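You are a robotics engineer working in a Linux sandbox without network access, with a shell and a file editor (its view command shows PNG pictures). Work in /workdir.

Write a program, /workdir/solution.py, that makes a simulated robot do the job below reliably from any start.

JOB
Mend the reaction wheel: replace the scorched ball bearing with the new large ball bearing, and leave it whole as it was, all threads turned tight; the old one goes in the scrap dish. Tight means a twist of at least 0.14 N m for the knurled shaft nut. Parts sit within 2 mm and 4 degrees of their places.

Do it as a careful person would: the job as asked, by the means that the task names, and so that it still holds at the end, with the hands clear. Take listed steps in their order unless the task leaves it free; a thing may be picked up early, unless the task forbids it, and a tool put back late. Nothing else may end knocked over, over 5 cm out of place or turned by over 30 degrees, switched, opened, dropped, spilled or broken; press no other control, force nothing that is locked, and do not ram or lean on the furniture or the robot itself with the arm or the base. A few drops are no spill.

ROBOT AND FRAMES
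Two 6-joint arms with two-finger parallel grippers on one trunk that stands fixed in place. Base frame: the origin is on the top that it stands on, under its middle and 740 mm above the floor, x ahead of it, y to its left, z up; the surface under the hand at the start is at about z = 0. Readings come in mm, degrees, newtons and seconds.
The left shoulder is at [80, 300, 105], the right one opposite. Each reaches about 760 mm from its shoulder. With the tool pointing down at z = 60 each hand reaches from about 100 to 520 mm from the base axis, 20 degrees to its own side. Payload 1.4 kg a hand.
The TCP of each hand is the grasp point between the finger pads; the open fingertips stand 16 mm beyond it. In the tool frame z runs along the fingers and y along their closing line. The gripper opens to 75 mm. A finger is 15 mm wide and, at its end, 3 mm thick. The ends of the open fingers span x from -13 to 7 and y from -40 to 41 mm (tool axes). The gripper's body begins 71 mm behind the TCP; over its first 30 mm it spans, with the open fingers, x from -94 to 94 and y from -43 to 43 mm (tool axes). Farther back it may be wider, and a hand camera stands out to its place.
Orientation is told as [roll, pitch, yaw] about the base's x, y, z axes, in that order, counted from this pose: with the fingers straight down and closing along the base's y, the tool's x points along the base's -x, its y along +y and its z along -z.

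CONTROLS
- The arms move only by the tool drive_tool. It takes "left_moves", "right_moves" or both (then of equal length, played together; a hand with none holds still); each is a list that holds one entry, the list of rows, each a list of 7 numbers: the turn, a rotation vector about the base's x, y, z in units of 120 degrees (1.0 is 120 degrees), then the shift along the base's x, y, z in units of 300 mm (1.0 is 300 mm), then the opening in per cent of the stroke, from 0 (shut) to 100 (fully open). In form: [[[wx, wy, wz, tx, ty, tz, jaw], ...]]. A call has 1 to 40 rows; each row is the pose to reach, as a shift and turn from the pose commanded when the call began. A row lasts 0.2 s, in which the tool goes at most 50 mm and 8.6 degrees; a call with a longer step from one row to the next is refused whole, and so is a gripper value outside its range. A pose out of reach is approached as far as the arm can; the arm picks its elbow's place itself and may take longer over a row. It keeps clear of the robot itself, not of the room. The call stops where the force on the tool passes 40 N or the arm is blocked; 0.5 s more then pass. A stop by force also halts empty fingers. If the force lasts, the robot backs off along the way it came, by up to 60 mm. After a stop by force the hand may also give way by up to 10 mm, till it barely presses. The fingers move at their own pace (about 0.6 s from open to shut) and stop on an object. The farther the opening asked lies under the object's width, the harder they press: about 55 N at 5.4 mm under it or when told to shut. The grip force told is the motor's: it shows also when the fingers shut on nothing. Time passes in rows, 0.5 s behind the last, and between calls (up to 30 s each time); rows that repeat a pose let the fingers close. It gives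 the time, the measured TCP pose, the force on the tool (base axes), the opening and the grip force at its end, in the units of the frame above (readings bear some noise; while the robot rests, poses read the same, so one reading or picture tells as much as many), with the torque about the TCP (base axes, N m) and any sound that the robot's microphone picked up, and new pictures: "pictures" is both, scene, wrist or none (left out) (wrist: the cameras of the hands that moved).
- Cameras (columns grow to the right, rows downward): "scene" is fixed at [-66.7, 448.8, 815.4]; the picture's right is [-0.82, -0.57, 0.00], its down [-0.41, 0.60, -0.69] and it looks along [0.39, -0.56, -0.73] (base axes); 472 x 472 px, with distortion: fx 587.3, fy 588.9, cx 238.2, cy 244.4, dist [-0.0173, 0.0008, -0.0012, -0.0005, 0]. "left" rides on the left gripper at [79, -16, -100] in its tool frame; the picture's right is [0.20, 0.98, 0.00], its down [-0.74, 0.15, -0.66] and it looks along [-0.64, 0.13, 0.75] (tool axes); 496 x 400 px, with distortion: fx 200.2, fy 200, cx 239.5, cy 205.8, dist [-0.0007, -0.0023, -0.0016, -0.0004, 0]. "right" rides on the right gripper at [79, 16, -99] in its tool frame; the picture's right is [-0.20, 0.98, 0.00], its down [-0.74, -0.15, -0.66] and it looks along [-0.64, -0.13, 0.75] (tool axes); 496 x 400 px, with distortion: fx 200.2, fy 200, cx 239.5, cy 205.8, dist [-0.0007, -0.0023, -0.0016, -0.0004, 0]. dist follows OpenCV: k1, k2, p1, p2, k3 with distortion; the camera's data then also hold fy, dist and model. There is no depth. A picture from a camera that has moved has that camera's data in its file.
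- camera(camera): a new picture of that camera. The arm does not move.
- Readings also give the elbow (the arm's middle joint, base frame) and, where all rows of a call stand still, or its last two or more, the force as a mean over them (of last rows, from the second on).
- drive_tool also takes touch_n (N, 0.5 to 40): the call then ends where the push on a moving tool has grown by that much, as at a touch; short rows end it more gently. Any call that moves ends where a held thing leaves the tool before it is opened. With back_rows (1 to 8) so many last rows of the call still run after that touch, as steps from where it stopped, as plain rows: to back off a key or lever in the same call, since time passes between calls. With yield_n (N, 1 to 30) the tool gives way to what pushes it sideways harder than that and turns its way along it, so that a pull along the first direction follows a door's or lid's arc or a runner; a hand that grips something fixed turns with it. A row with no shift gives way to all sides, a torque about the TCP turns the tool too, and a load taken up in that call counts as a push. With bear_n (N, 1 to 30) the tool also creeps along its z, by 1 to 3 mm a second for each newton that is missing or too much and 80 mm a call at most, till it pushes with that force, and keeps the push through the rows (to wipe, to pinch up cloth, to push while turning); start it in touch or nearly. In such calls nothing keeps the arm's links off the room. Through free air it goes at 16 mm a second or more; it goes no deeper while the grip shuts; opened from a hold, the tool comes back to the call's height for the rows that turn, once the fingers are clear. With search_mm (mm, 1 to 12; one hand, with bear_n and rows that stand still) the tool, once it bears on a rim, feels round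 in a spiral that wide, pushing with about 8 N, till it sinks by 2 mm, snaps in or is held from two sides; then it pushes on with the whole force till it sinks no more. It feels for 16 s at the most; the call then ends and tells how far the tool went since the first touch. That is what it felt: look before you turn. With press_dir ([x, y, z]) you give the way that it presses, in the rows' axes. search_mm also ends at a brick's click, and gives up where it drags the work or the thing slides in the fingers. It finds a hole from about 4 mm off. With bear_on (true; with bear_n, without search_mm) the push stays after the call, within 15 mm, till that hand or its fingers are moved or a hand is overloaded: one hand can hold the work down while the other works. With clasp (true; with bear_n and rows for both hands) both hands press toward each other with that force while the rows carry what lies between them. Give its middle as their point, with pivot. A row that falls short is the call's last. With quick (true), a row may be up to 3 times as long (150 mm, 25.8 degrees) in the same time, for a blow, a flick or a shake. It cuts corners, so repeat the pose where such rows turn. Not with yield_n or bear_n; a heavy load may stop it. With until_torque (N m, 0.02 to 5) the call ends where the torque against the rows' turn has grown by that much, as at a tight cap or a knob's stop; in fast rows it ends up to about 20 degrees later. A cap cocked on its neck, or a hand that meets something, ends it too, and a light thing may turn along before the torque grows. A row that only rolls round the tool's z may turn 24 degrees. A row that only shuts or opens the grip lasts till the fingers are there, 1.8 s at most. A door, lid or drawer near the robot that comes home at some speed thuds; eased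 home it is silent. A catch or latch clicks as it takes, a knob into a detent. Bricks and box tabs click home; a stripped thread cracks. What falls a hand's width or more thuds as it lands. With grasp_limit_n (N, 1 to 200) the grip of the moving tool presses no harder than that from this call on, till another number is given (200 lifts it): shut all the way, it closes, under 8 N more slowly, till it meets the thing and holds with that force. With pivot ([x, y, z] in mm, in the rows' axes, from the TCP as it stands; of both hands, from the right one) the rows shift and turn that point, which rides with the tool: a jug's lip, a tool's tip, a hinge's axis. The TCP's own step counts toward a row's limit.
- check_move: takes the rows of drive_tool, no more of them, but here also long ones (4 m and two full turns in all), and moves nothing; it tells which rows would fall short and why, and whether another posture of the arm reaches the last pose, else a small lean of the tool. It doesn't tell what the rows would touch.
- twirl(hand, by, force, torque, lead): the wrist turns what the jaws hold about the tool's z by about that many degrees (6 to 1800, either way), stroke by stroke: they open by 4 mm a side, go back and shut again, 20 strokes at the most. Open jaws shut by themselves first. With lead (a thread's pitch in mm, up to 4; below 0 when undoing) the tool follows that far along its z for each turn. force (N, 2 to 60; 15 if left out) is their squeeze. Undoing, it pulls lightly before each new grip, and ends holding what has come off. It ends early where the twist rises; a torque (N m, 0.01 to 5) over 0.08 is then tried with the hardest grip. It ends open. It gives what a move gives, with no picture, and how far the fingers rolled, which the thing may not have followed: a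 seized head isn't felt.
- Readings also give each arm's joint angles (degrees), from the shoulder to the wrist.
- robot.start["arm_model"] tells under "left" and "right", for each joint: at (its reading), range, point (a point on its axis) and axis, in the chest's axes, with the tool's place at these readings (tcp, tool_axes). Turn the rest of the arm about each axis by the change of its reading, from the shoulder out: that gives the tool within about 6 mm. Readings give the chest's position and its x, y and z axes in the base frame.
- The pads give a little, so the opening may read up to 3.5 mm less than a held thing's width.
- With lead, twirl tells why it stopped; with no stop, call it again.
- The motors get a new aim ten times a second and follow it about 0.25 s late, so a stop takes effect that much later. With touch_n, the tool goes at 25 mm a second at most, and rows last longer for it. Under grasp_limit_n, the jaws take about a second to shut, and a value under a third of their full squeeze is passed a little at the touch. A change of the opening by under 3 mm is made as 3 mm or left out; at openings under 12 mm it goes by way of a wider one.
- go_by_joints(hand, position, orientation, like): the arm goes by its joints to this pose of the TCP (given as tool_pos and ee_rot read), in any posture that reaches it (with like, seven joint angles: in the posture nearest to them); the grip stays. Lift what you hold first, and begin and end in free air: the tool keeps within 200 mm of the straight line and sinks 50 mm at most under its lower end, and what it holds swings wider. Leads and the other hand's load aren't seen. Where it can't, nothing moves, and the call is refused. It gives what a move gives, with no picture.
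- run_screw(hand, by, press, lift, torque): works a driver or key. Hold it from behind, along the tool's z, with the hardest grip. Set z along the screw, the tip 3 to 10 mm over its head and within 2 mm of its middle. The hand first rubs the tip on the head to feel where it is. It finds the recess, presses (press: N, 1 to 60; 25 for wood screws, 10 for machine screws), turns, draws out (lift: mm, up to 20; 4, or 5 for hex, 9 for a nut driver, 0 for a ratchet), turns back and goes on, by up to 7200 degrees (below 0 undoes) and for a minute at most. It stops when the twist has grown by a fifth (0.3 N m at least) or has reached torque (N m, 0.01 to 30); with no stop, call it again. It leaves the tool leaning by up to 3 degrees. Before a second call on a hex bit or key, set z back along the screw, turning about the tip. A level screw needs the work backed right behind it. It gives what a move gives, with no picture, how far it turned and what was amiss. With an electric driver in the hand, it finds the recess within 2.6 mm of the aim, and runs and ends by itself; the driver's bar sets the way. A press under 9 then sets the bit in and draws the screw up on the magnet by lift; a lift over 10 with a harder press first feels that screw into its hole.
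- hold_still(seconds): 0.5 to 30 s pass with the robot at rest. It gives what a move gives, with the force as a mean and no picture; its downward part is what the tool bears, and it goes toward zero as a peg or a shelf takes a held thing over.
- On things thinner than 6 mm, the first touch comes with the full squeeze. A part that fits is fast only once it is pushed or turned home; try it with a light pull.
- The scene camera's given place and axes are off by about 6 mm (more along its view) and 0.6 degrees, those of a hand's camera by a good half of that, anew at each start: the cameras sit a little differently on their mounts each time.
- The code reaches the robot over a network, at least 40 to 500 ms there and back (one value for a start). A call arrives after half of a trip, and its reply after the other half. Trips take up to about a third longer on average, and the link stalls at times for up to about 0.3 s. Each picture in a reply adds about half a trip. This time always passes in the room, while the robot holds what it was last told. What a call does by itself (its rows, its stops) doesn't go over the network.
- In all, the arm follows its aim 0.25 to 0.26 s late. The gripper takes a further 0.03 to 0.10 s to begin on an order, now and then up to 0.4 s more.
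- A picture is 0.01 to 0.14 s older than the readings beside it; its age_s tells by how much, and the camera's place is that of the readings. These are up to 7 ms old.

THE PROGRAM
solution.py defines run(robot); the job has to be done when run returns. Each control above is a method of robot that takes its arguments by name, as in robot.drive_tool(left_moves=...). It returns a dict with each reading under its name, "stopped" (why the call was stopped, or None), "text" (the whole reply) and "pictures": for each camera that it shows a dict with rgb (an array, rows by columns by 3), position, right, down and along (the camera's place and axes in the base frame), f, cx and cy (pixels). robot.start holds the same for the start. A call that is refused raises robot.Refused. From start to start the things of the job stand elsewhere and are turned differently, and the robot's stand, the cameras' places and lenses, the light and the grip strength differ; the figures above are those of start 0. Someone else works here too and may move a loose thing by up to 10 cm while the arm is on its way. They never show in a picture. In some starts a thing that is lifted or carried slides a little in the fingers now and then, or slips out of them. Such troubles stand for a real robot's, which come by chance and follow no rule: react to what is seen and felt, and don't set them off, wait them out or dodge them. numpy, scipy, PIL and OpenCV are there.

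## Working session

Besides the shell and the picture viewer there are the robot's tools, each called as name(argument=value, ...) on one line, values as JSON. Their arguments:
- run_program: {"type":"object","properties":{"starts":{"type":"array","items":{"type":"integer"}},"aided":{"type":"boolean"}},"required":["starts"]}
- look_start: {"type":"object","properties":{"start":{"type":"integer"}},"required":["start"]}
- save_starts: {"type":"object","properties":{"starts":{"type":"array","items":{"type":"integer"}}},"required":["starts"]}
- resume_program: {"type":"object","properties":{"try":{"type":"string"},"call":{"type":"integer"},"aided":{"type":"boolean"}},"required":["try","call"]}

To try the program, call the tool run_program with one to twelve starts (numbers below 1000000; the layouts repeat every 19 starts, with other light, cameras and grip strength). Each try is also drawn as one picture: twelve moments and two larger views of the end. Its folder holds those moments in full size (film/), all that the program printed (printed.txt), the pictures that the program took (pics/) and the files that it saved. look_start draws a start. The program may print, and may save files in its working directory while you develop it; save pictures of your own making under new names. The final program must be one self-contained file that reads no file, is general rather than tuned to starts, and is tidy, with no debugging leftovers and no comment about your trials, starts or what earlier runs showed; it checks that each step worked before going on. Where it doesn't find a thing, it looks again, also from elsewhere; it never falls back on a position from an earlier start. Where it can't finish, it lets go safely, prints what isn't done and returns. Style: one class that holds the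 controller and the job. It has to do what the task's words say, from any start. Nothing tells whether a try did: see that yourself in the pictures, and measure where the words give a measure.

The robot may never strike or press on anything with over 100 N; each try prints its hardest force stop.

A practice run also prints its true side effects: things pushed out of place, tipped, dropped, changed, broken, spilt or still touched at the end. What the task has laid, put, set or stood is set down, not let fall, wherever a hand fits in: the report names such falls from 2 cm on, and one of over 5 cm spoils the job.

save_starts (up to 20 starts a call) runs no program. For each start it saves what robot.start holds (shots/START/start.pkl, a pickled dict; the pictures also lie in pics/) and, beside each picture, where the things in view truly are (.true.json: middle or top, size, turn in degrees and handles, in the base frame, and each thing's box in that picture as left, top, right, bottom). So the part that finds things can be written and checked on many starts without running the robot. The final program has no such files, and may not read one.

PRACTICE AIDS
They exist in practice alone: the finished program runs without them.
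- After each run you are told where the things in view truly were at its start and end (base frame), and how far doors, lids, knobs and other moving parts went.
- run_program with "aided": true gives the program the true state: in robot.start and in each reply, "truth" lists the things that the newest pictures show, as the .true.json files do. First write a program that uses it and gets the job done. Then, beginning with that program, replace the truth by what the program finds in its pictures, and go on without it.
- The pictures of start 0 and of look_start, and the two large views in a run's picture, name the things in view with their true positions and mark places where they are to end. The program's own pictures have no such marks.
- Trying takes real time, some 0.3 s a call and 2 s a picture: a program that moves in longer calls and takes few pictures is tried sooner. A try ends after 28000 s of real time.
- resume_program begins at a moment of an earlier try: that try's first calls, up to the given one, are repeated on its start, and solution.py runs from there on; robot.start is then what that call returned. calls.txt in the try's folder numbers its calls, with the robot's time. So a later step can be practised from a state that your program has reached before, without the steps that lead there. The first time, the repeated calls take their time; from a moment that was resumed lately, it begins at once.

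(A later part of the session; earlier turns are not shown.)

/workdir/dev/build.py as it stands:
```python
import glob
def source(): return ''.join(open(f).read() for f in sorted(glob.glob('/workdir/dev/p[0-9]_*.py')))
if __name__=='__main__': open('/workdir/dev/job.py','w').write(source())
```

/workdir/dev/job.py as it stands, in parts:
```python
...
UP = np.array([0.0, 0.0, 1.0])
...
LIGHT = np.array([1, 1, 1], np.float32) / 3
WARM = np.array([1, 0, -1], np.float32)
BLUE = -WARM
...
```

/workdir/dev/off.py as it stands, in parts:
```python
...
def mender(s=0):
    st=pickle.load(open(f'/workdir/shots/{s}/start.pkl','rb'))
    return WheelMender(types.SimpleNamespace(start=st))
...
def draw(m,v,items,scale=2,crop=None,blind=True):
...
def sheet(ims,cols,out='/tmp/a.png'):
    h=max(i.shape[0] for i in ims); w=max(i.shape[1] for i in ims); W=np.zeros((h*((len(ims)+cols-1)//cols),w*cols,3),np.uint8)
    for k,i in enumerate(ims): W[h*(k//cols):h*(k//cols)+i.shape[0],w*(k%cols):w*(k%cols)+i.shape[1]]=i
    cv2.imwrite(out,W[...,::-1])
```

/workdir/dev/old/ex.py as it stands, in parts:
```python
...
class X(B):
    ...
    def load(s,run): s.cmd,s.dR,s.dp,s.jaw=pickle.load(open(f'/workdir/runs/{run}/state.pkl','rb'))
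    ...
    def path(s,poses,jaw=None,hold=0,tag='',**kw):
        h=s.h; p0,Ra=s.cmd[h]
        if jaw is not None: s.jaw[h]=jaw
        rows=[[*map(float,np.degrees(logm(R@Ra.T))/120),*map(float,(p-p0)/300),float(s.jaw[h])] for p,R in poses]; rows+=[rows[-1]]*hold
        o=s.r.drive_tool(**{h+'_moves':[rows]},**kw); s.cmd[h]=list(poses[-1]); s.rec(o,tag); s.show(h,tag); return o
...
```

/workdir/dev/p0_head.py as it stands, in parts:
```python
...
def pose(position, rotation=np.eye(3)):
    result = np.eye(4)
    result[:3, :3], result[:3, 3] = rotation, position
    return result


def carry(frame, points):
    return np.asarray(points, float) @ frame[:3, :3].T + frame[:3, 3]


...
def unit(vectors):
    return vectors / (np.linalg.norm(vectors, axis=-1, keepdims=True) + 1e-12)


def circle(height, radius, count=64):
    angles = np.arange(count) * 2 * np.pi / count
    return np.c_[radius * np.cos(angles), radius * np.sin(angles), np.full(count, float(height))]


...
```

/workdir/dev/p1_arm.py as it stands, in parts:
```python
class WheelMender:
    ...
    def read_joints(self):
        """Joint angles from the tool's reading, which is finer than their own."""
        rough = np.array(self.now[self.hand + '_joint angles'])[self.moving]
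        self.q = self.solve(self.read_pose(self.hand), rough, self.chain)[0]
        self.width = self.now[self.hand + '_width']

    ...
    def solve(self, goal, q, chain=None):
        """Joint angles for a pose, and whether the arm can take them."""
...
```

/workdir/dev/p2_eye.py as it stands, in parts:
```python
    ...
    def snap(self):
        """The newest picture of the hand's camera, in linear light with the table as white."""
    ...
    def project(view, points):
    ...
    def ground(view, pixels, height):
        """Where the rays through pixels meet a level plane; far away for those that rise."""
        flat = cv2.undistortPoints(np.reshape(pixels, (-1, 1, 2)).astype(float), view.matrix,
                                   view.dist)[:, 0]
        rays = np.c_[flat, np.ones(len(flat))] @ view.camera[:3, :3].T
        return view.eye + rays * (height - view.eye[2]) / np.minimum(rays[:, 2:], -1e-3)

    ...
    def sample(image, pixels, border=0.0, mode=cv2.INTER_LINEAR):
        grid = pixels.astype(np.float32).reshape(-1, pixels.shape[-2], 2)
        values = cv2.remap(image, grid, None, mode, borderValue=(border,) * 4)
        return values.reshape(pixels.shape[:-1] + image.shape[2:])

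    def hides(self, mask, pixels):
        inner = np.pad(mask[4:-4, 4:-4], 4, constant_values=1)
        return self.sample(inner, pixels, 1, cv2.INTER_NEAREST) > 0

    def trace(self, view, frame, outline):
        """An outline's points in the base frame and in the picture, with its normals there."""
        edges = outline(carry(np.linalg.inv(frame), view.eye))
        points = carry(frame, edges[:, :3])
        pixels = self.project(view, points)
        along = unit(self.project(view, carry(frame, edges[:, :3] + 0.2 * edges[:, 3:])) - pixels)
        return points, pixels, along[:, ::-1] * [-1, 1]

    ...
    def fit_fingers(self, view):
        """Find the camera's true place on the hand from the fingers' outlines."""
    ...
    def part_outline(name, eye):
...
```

View /tmp/a.png

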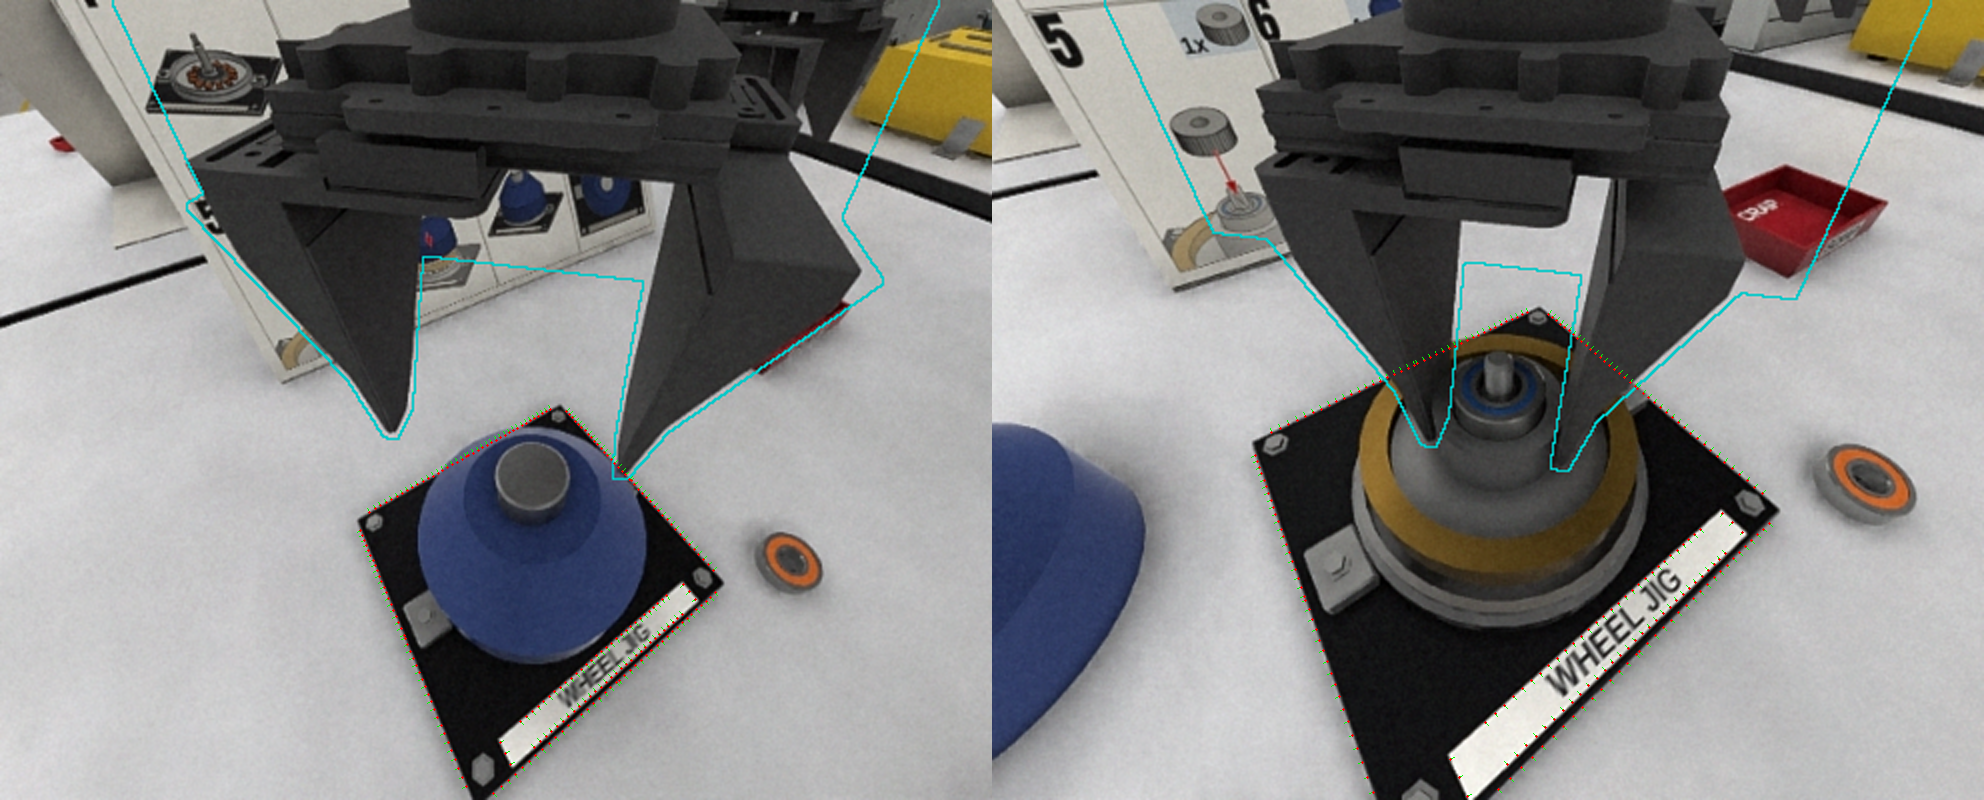

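```bash
cd /workdir; cat > /tmp/t2.py <<'E'
sys=__import__('sys'); sys.path.insert(0,'/workdir/dev')
from off import *
m=mender(0); v=m.snap(); d,n=m.fit_fingers(v); m.mount[:3,3]-=d
V={(r,k):(v,j) for r,k,v,j,t in pickle.load(open('/tmp/V.pkl','rb'))}
m.error[:]=0; m.error[6:12]=[0.28,-0.13,-0.9,-0.21,-0.14,0.04]
J=pose([260,81,0])
for run in('003','004','011'):
    L=pickle.load(open(f'/workdir/runs/{run}_start0/log.pkl','rb')); side=np.zeros(6); q0=None
    for k,(t,o) in enumerate(L):
        if 'left_tool_pos' not in o: continue
        m.now.update(o); m.read_joints()
        if q0 is not None: side=np.clip(side+(m.q-q0)/.3,-1,1)
        q0=m.q
        if (run,k) in V:
            v,j=V[run,k]; q=m.solve(J@np.linalg.inv(j)@v.tool,m.q)[0]
            print(run,k,'dq',q-m.q,'side',side.round(1),'q',m.q.round(0))
E
python3 /tmp/t2.py
```

```text
003 2 dq [ 0.14 -0.07  0.52  1.93  1.18  0.7 ] side [ 1.  -1.   1.  -1.   0.4 -1. ] q [46. 17. 79. 84. 90.  1.]
003 75 dq [ 0.27 -0.29  0.84  1.79  1.17  0.35] side [-1.  -1.   1.   0.1  1.   1. ] q [41. 15. 82. 83. 90. 39.]
003 76 dq [ 0.36 -0.19  0.63  2.04  1.3   0.46] side [-1. -1.  1. -1.  1.  1.] q [38.  9. 90. 82. 90. 81.]
003 77 dq [0.22 0.31 0.31 2.22 1.21 0.79] side [ 1.   1.  -1.   1.   0.9 -1. ] q [ 51.  15.  82.  84.  90. -39.]
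003 78 dq [ 0.66 -0.04  0.54  2.27  1.22  0.5 ] side [-1.  -1.   1.  -1.   0.5  1. ] q [47.  5. 84. 77. 90. -1.]
003 79 dq [ 0.52 -0.03  0.38  2.38  1.16  0.33] side [-1.   1.  -1.   1.   0.3  1. ] q [46. 14. 73. 78. 90. -0.]
003 80 dq [0.37 0.15 0.08 2.29 1.25 0.6 ] side [-1.  1. -1.  1.  1.  1.] q [35. 25. 68. 87. 90. 40.]
003 81 dq [0.18 0.16 0.26 2.43 1.43 0.56] side [ 1.   1.  -1.  -1.   0.4 -1. ] q [46. 27. 63. 79. 90.  1.]
003 82 dq [0.43 0.1  0.28 2.01 0.96 0.72] side [-1. -1.  1.  1. -1. -1.] q [ 39.  11.  87.  82.  90. -25.]
003 83 dq [0.14 0.03 0.43 2.11 1.31 0.66] side [ 1.  1. -1. -1. -1.  1.] q [46. 16. 85. 79. 90. -1.]
003 84 dq [0.22 0.17 0.07 2.58 0.85 0.18] side [-1. -1. -1. -1. -1.  1.] q [31. -2. 84. 74. 88. 25.]
003 85 dq [ 0.33  0.16 -0.03  2.5   1.07  0.39] side [-1.  1. -1.  1.  1.  1.] q [31. 27. 67. 81. 89. 40.]
004 3 dq [ 0.1  -0.1   0.58  2.09  1.16  0.59] side [ 1.  -1.   1.  -1.   0.1 -1. ] q [46. 12. 94. 69. 90.  0.]
004 4 dq [ 0.31 -0.25  0.75  1.91  1.03  0.51] side [ 1.  -1.   1.  -1.  -1.   0.4] q [47. 12. 95. 68. 88.  1.]
004 5 dq [ 0.44 -0.26  0.87  1.5   1.09  0.59] side [ 0.7  0.  -0.5  1.  -1.   0.1] q [47. 12. 94. 69. 88.  0.]
004 6 dq [ 0.46 -0.26  0.88  1.84  1.1   0.63] side [ 0.3  1.  -1.   1.   1.  -0.6] q [46. 14. 75. 86. 89.  0.]
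004 7 dq [ 0.63 -0.27  0.93  1.98  1.21  0.67] side [ 0.2 -1.  -0.4 -1.   1.  -0.4] q [46.  9. 76. 84. 90.  0.]
004 10 dq [ 0.26 -0.    0.27  1.95  0.75  0.72] side [-1.   1.   1.  -1.   0.9 -1. ] q [  8.   5. 106.  62.  90.  -0.]
004 12 dq [-0.36 -0.15  0.13  2.28  0.17 -0.12] side [-1.   1.  -1.   1.   0.6 -0.9] q [ 8.  5. 90. 80. 90. -0.]
004 13 dq [ 0.14 -0.25  0.78  1.76  1.2   0.7 ] side [ 1.  1. -1.  1. -0.  1.] q [46. 17. 80. 83. 90.  1.]
004 14 dq [0.08 0.03 0.44 2.05 1.21 0.62] side [ 1.   0.6  1.  -1.  -0.   1. ] q [46. 17. 89. 74. 90.  1.]
004 15 dq [ 0.15 -0.14  0.62  1.93  1.17  0.27] side [-1.  -1.   1.  -1.  -0.1  1. ] q [41. 15. 92. 74. 90. 39.]
004 16 dq [0.07 0.4  0.29 2.26 1.19 0.63] side [ 1.  -1.   1.  -1.  -0.1 -1. ] q [ 52.  14.  93.  74.  90. -44.]
004 17 dq [0.21 0.07 0.4  1.97 1.03 0.28] side [-1.   1.  -1.   1.   0.3  1. ] q [46. 26. 76. 78. 90. -1.]
004 18 dq [0.44 0.26 0.13 2.67 1.3  0.14] side [-1.  -1.   1.  -1.   0.8  1. ] q [ 46. -10. 120.  41.  90.   0.]
004 19 dq [ 0.43 -0.11  0.45  2.48  1.38  0.35] side [-0. -1.  1. -1.  1.  1.] q [ 47. -23. 135.  39.  90.   0.]
011 4 dq [ 0.11 -0.06  0.58  2.06  1.35  0.59] side [ 1.  1.  1. -1.  1. -1.] q [47. 15. 89. 73. 89.  1.]
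011 7 dq [0.03 0.07 0.55 2.03 1.35 0.46] side [ 1.   0.8  1.  -1.  -0.8 -1. ] q [47. 16. 94. 68. 88. -0.]
011 9 dq [0.03 0.08 0.52 2.06 1.33 0.44] side [ 1. -0.  1. -1. -1. -1.] q [47. 16. 94. 68. 88. -0.]
011 15 dq [-0.12 -0.04  0.26  2.14  0.83  0.2 ] side [-0.8 -1.  -1.   1.   1.  -1. ] q [ 32. -12. 119.  73.  87.   0.]
011 17 dq [0.03 0.11 0.38 1.97 1.24 0.59] side [ 1.  1. -1. -1.  1.  1.] q [47. 15. 91. 71. 88.  1.]
011 20 dq [0.12 0.2  0.39 1.94 1.33 0.39] side [ 0.   1.   0.1  0.6 -0.7 -1. ] q [ 47.  17. 101.  61.  88.   0.]
011 22 dq [0.07 0.17 0.43 2.   1.33 0.36] side [ 0.2  1.  -0.   0.3 -1.  -0.8] q [ 47.  17. 101.  61.  88.   0.]
011 24 dq [0.14 0.22 0.45 1.79 1.31 0.43] side [-0.1  1.  -0.4  1.  -1.  -1. ] q [ 47.  17. 101.  61.  88.  -0.]
011 26 dq [0.15 0.27 0.51 1.71 1.3  0.44] side [-0.1  1.  -1.   1.  -1.  -1. ] q [ 47.  17. 100.  62.  88.  -0.]
011 28 dq [0.08 0.33 0.48 1.68 1.29 0.39] side [ 0.1  1.  -1.   1.  -1.  -0.8] q [47. 18. 99. 63. 88.  0.]
011 30 dq [0.14 0.28 0.46 1.74 1.31 0.42] side [-0.1 -0.2 -1.   1.  -1.  -1. ] q [47. 17. 96. 66. 88. -0.]
011 32 dq [0.11 0.18 0.5  1.77 1.33 0.4 ] side [ 0.1 -1.  -1.   1.  -1.  -0.8] q [47. 16. 94. 68. 88.  0.]
011 34 dq [0.17 0.1  0.65 1.65 1.32 0.45] side [-0.2 -1.  -1.   1.  -1.  -1. ] q [47. 16. 92. 70. 88. -0.]
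011 36 dq [ 0.27 -0.05  0.74  1.64  1.35  0.56] side [-0.5 -1.  -1.   1.  -1.  -1. ] q [47. 16. 83. 79. 88. -0.]
011 41 dq [0.41 0.28 0.53 2.1  1.38 0.82] side [-1.  -1.  -1.   1.   0.5 -1. ] q [ 69.  -9. 116.  73.  89.  -0.]
011 43 dq [0.37 0.07 0.39 1.99 1.43 0.51] side [-1.  1. -1. -1. -1. -1.] q [47. 15. 90. 72. 89. -0.]
011 45 dq [ 0.22 -0.03  0.52  2.04  1.34  0.32] side [-1. -1.  1. -1. -1.  1.] q [40. 12. 99. 68. 88. 53.]
011 47 dq [ 0.29 -0.18  0.78  2.09  1.57  0.29] side [ 1. -1.  1. -1.  1. -1.] q [ 47. -12. 125.  35.  90.   1.]
011 49 dq [-0.12 -0.02  0.64  2.2   1.12 -0.23] side [ 1.  -1.   1.  -1.  -0.4  0.7] q [ 48. -25. 143.  25.  90.   1.]
011 51 dq [ 0.39 -0.07  0.59  1.84  1.35  0.66] side [-1.  1. -1.  1. -1. -1.] q [47. 15. 89. 75. 88. -0.]
```

```bash
cd /workdir; cat > /tmp/t3.py <<'E'
sys=__import__('sys'); sys.path.insert(0,'/workdir/dev')
from off import *
from scipy.optimize import least_squares
m=mender(0); V=pickle.load(open('/tmp/V.pkl','rb'))
def rays(v,T,outline,ch,step,reach=4):
    P,u,n=m.trace(v,T,outline); pl=v.image@ch; s=np.arange(-reach-3,reach+3.01,.5)
    val=m.sample(pl,u[:,None]+s[:,None]*n[:,None],mode=cv2.INTER_CUBIC); g=ndimage.gaussian_filter1d(val,1.5,axis=1,order=1)
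    k=np.arange(len(u)); i=g[:,6:-6].argmax(1)+6; a,b,c=(g[k,i+d] for d in(-1,0,1)); off=s[i]+.25*(a-c)/np.minimum(a-2*b+c,-1e-9)
    ok=(b>=a)&(b>=c)&(val[k,i+4]-val[k,i-4]>step)&~m.hides(v.blind,u)
    if not ok.any(): return np.zeros((0,6)),0
    X=m.ground(v,(u+off[:,None]*n)[ok],0); Ti=np.linalg.inv(T); e=carry(Ti,v.eye)
    return np.c_[np.tile(e,(len(X),1)),carry(Ti,X)-e],np.median((val[k,i+4]-val[k,i-4])[ok])
def at(R,z): return R[:,:2]+R[:,3:5]*((z-R[:,2])/R[:,5])[:,None]
def ring(views,foot,h,r,side,ch,step,reach,freexy=False,label=''):
    o=lambda e:np.c_[circle(h,r,60),side*unit(np.cross(UP,circle(h,r,60)))]
    Rs=[rays(v,j@pose(foot),o,ch,step,reach) for v,j in views]; R=np.vstack([a for a,b in Rs])
    f=lambda x:np.linalg.norm(at(R,x[0])-x[2:4],axis=1)-x[1]
    s=least_squares(f,[h,r,0,0],loss='cauchy',f_scale=.2); print(label,'h,r,x,y',s.x,'res %.2f'%np.median(np.abs(s.fun)),len(R),'step %.3f'%np.median([b for a,b in Rs if b]))
sel=lambda run,ks:[(v,j) for r,k,v,j,t in V if r==run and k in ks]
op=sel('004',range(13,20))+sel('011',[4,7,17,20])
ring(op,[0,0,27],14,38,1,WARM,.05,2.5,label='brass in'); ring(op,[0,0,27],14,47,-1,WARM,.05,2.5,label='brass out')
ring(sel('004',range(13,20)),[0,0,65],14,4.2,1,LIGHT,.02,2,label='hole')
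ring(sel('011',[4,7,9]),[0,0,72],14,4.2,1,LIGHT,.02,2,label='hole loose')
s=sel('011',[17,20,22]); ring(s,[0,0,54],10,8,1,BLUE,.02,2,label='blue in'); ring(s,[0,0,54],10,12,-1,BLUE,.02,2,label='blue out')
s=sel('011',[4,7,17,20,43,47,51])+sel('003',[2,77,79,81,83])+sel('004',[13,14,16,17]); ring(s,[-88,-120,0],10,8.5,1,WARM,.1,2.5,label='orange in'); ring(s,[-88,-120,0],10,13.7,-1,WARM,.1,2.5,label='orange out')
R=np.vstack([rays(v,j@pose([0,0,18]),lambda e:m.part_outline('cover',e),BLUE,.04,5)[0] for v,j in sel('003',range(100))+sel('004',[3])])
for z in range(-4,84,4): r=np.sort(np.linalg.norm(at(R,z),axis=1)); print(z,r[[3,10,30]],end=' | ')
sheet([draw(m,v,[(j@pose([0,0,18]),'cover')],4,(j[:3,3]+[0,0,50],300)) for v,j in sel('003',[2,78,85])+sel('004',[3])]+[draw(m,v,[(j@pose([68,182,0]),'cover')],3,(j[:3,3]+[68,182,50],300)) for v,j in sel('004',[10,12])],3)
E
python3 /tmp/t3.py
```

```text
brass in h,r,x,y [14.53 37.99  0.19 -0.09] res 0.15 576 step 0.132
brass out h,r,x,y [14.54 46.92 -0.    0.04] res 0.18 550 step 0.143
hole h,r,x,y [14.13  4.44  0.06  0.11] res 0.20 420 step 0.178
hole loose h,r,x,y [17.06  4.29 -1.3   1.2 ] res 0.09 180 step 0.091
blue in h,r,x,y [10.24  8.64 -0.04  0.14] res 0.12 157 step 0.096
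blue out h,r,x,y [10.66 11.22 -0.1   0.04] res 0.12 162 step 0.101
orange in h,r,x,y [10.27  8.92  0.5   0.25] res 0.11 780 step 0.831
orange out h,r,x,y [10.33 12.86  0.48  0.24] res 0.09 790 step 0.839
-4 [51.2  52.1  52.57] | 0 [51.56 52.57 52.96] | 4 [52.04 53.04 53.33] | 8 [52.63 53.43 53.74] | 12 [53.25 53.84 54.13] | 16 [53.92 54.27 54.51] | 20 [54.48 54.71 54.94] | 24 [55.01 55.14 55.31] | 28 [55.46 55.54 55.69] | 32 [55.89 55.93 56.04] | 36 [53.84 54.1  54.77] | 40 [51.23 51.37 52.11] | 44 [48.58 48.74 49.37] | 48 [45.89 46.11 46.55] | 52 [43.09 43.4  43.8 ] | 56 [40.37 40.68 40.92] | 60 [37.55 37.85 38.18] | 64 [34.67 34.97 35.34] | 68 [31.69 31.99 32.42] | 72 [28.67 28.85 29.59] | 76 [25.43 25.95 26.75] | 80 [22.43 23.08 24.21] | 
```

View /tmp/a.png

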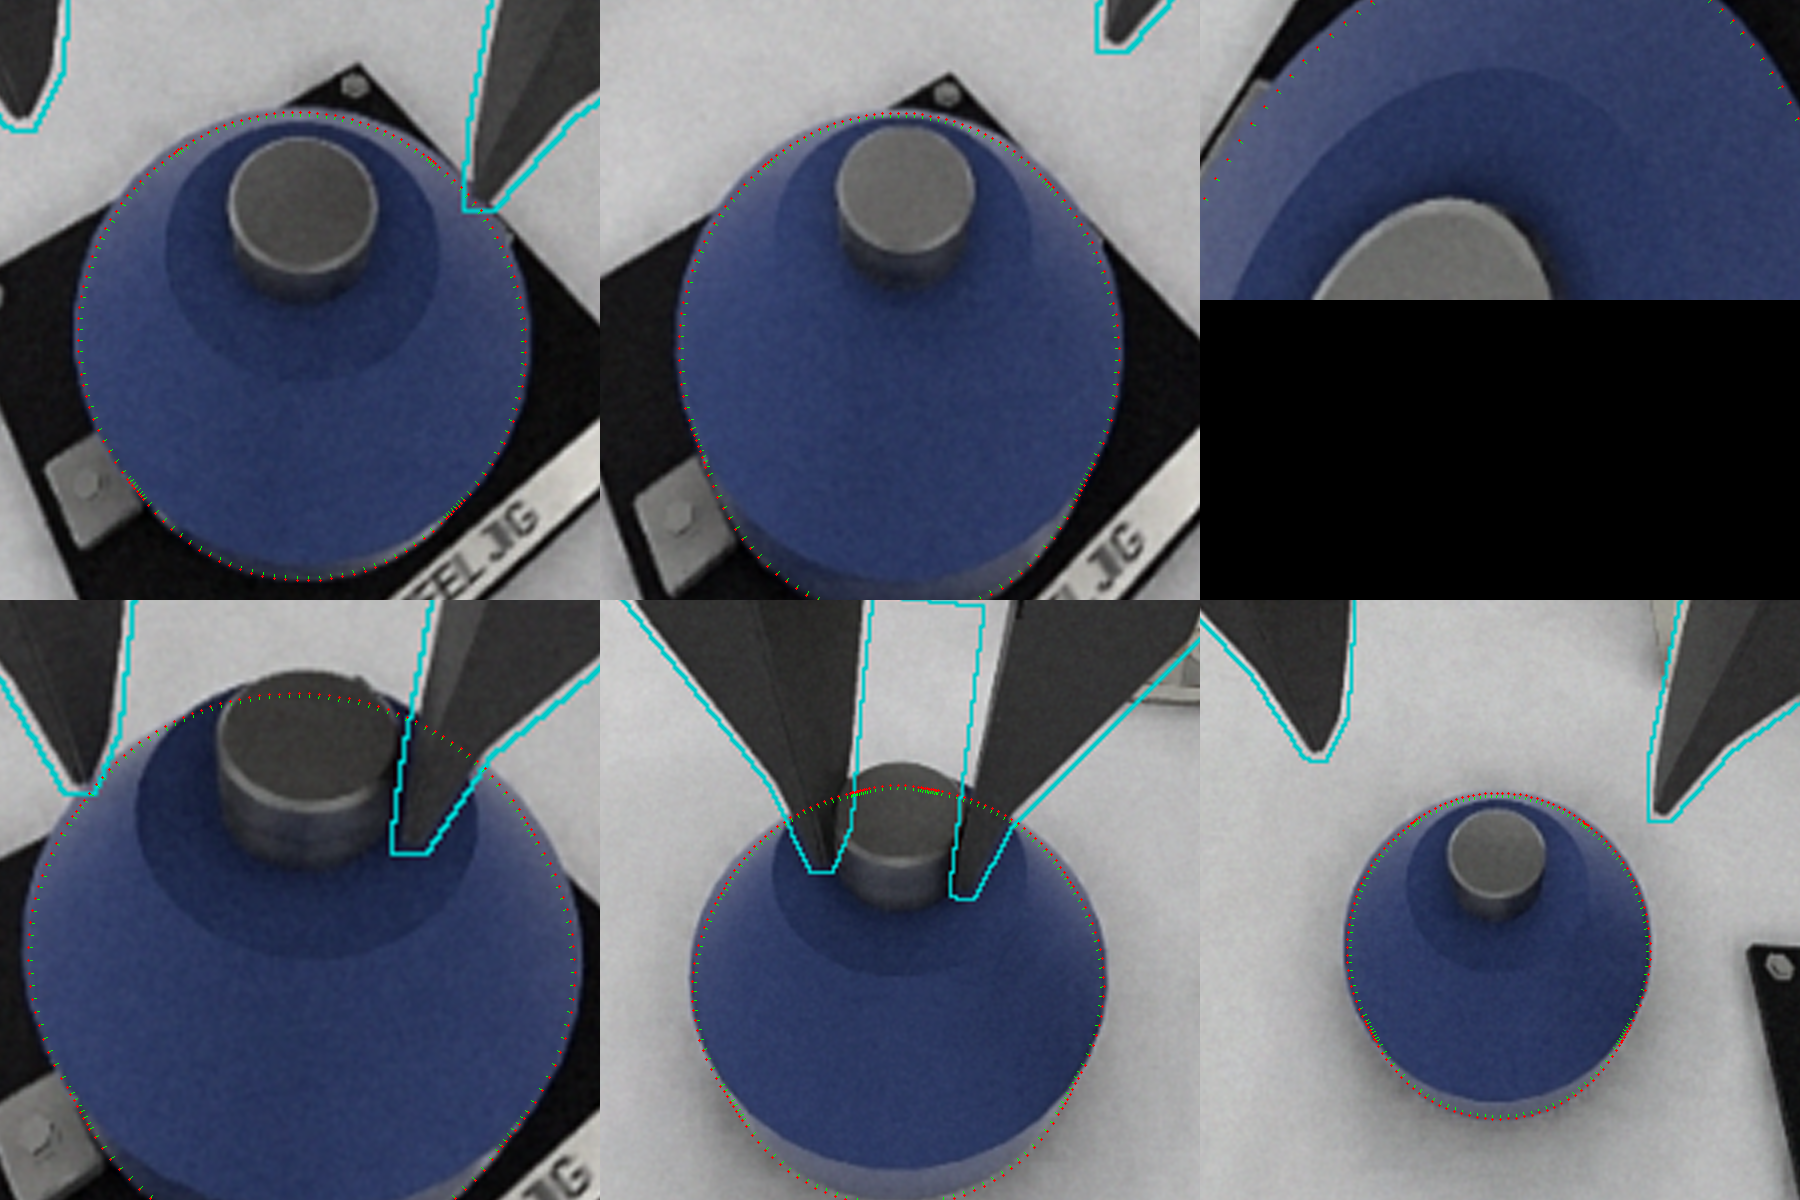

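```bash
cd /workdir; sed -i '/^op=sel/,$d' /tmp/t3.py; cat >> /tmp/t3.py <<'E'
s=sel('003',range(100))+sel('004',[3])
ring(s,[0,0,18],32,56.3,-1,BLUE,.05,1.5,label='shoulder'); ring(s,[0,0,18],72,28.7,1,BLUE,.01,1.5,label='top flat');ring(s,[0,0,18],72,28.7,1,LIGHT,.005,1.5,label='top flat L'); ring(s,[0,0,18],86,15,1,BLUE,.05,1.5,label='knob top');ring(s,[0,0,18],86,15,-1,LIGHT,.03,1.5,label='knob top L')
for v,j in s[:1]+s[4:5]+s[-1:]:
    print([v.image[tuple(m.project(v,carry(j,p))[::-1].round().astype(int))] for p in([-15,15,90],[-30,30,70],[0,0,104],[-60,70,8],[-67,-50,8],[-88+11,-120,10])])
for r,k,v,j,t in V:
    if (r,k)in(('011',47),('011',20),('011',49)): print([v.image[tuple(m.project(v,carry(j,p))[::-1].round().astype(int))] for p in([50,-290,4],[-11,11,31],[-8,8,36],[-30,30,41])])
E
python3 /tmp/t3.py
```

```text
shoulder h,r,x,y [34.21 56.44  0.09 -0.04] res 0.16 525 step 0.170
top flat h,r,x,y [68.26 29.94  0.18 -0.03] res 0.17 400 step 0.043
top flat L h,r,x,y [68.93 29.87  0.15 -0.04] res 0.17 455 step 0.128
knob top h,r,x,y [85.11 14.34  0.19 -0.08] res 0.16 382 step 0.067
knob top L h,r,x,y [85.74 15.19  0.17 -0.03] res 0.17 626 step 0.142
[array([0.02, 0.03, 0.12], dtype=float32), array([0.04, 0.06, 0.18], dtype=float32), array([0.09, 0.09, 0.09], dtype=float32), array([0., 0., 0.], dtype=float32), array([1.1 , 1.05, 0.97], dtype=float32), array([0.79, 0.17, 0.02], dtype=float32)]
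[array([0.02, 0.04, 0.14], dtype=float32), array([0.03, 0.05, 0.18], dtype=float32), array([0.23, 0.22, 0.21], dtype=float32), array([0., 0., 0.], dtype=float32), array([1.12, 1.07, 1.  ], dtype=float32), array([0.81, 0.18, 0.02], dtype=float32)]
[array([0.02, 0.03, 0.11], dtype=float32), array([0.03, 0.05, 0.17], dtype=float32), array([0.06, 0.06, 0.05], dtype=float32), array([0., 0., 0.], dtype=float32), array([1.08, 1.04, 0.95], dtype=float32), array([0.8 , 0.17, 0.02], dtype=float32)]
[array([0.33, 0.02, 0.02], dtype=float32), array([0.06, 0.06, 0.07], dtype=float32), array([0.09, 0.09, 0.09], dtype=float32), array([0.15, 0.08, 0.01], dtype=float32)]
[array([0.43, 0.02, 0.03], dtype=float32), array([0.04, 0.01, 0.  ], dtype=float32), array([0.01, 0.01, 0.01], dtype=float32), array([0.04, 0.01, 0.  ], dtype=float32)]
[array([0.22, 0.03, 0.04], dtype=float32), array([0.03, 0.01, 0.  ], dtype=float32), array([0.01, 0.01, 0.  ], dtype=float32), array([0.03, 0.01, 0.  ], dtype=float32)]
```

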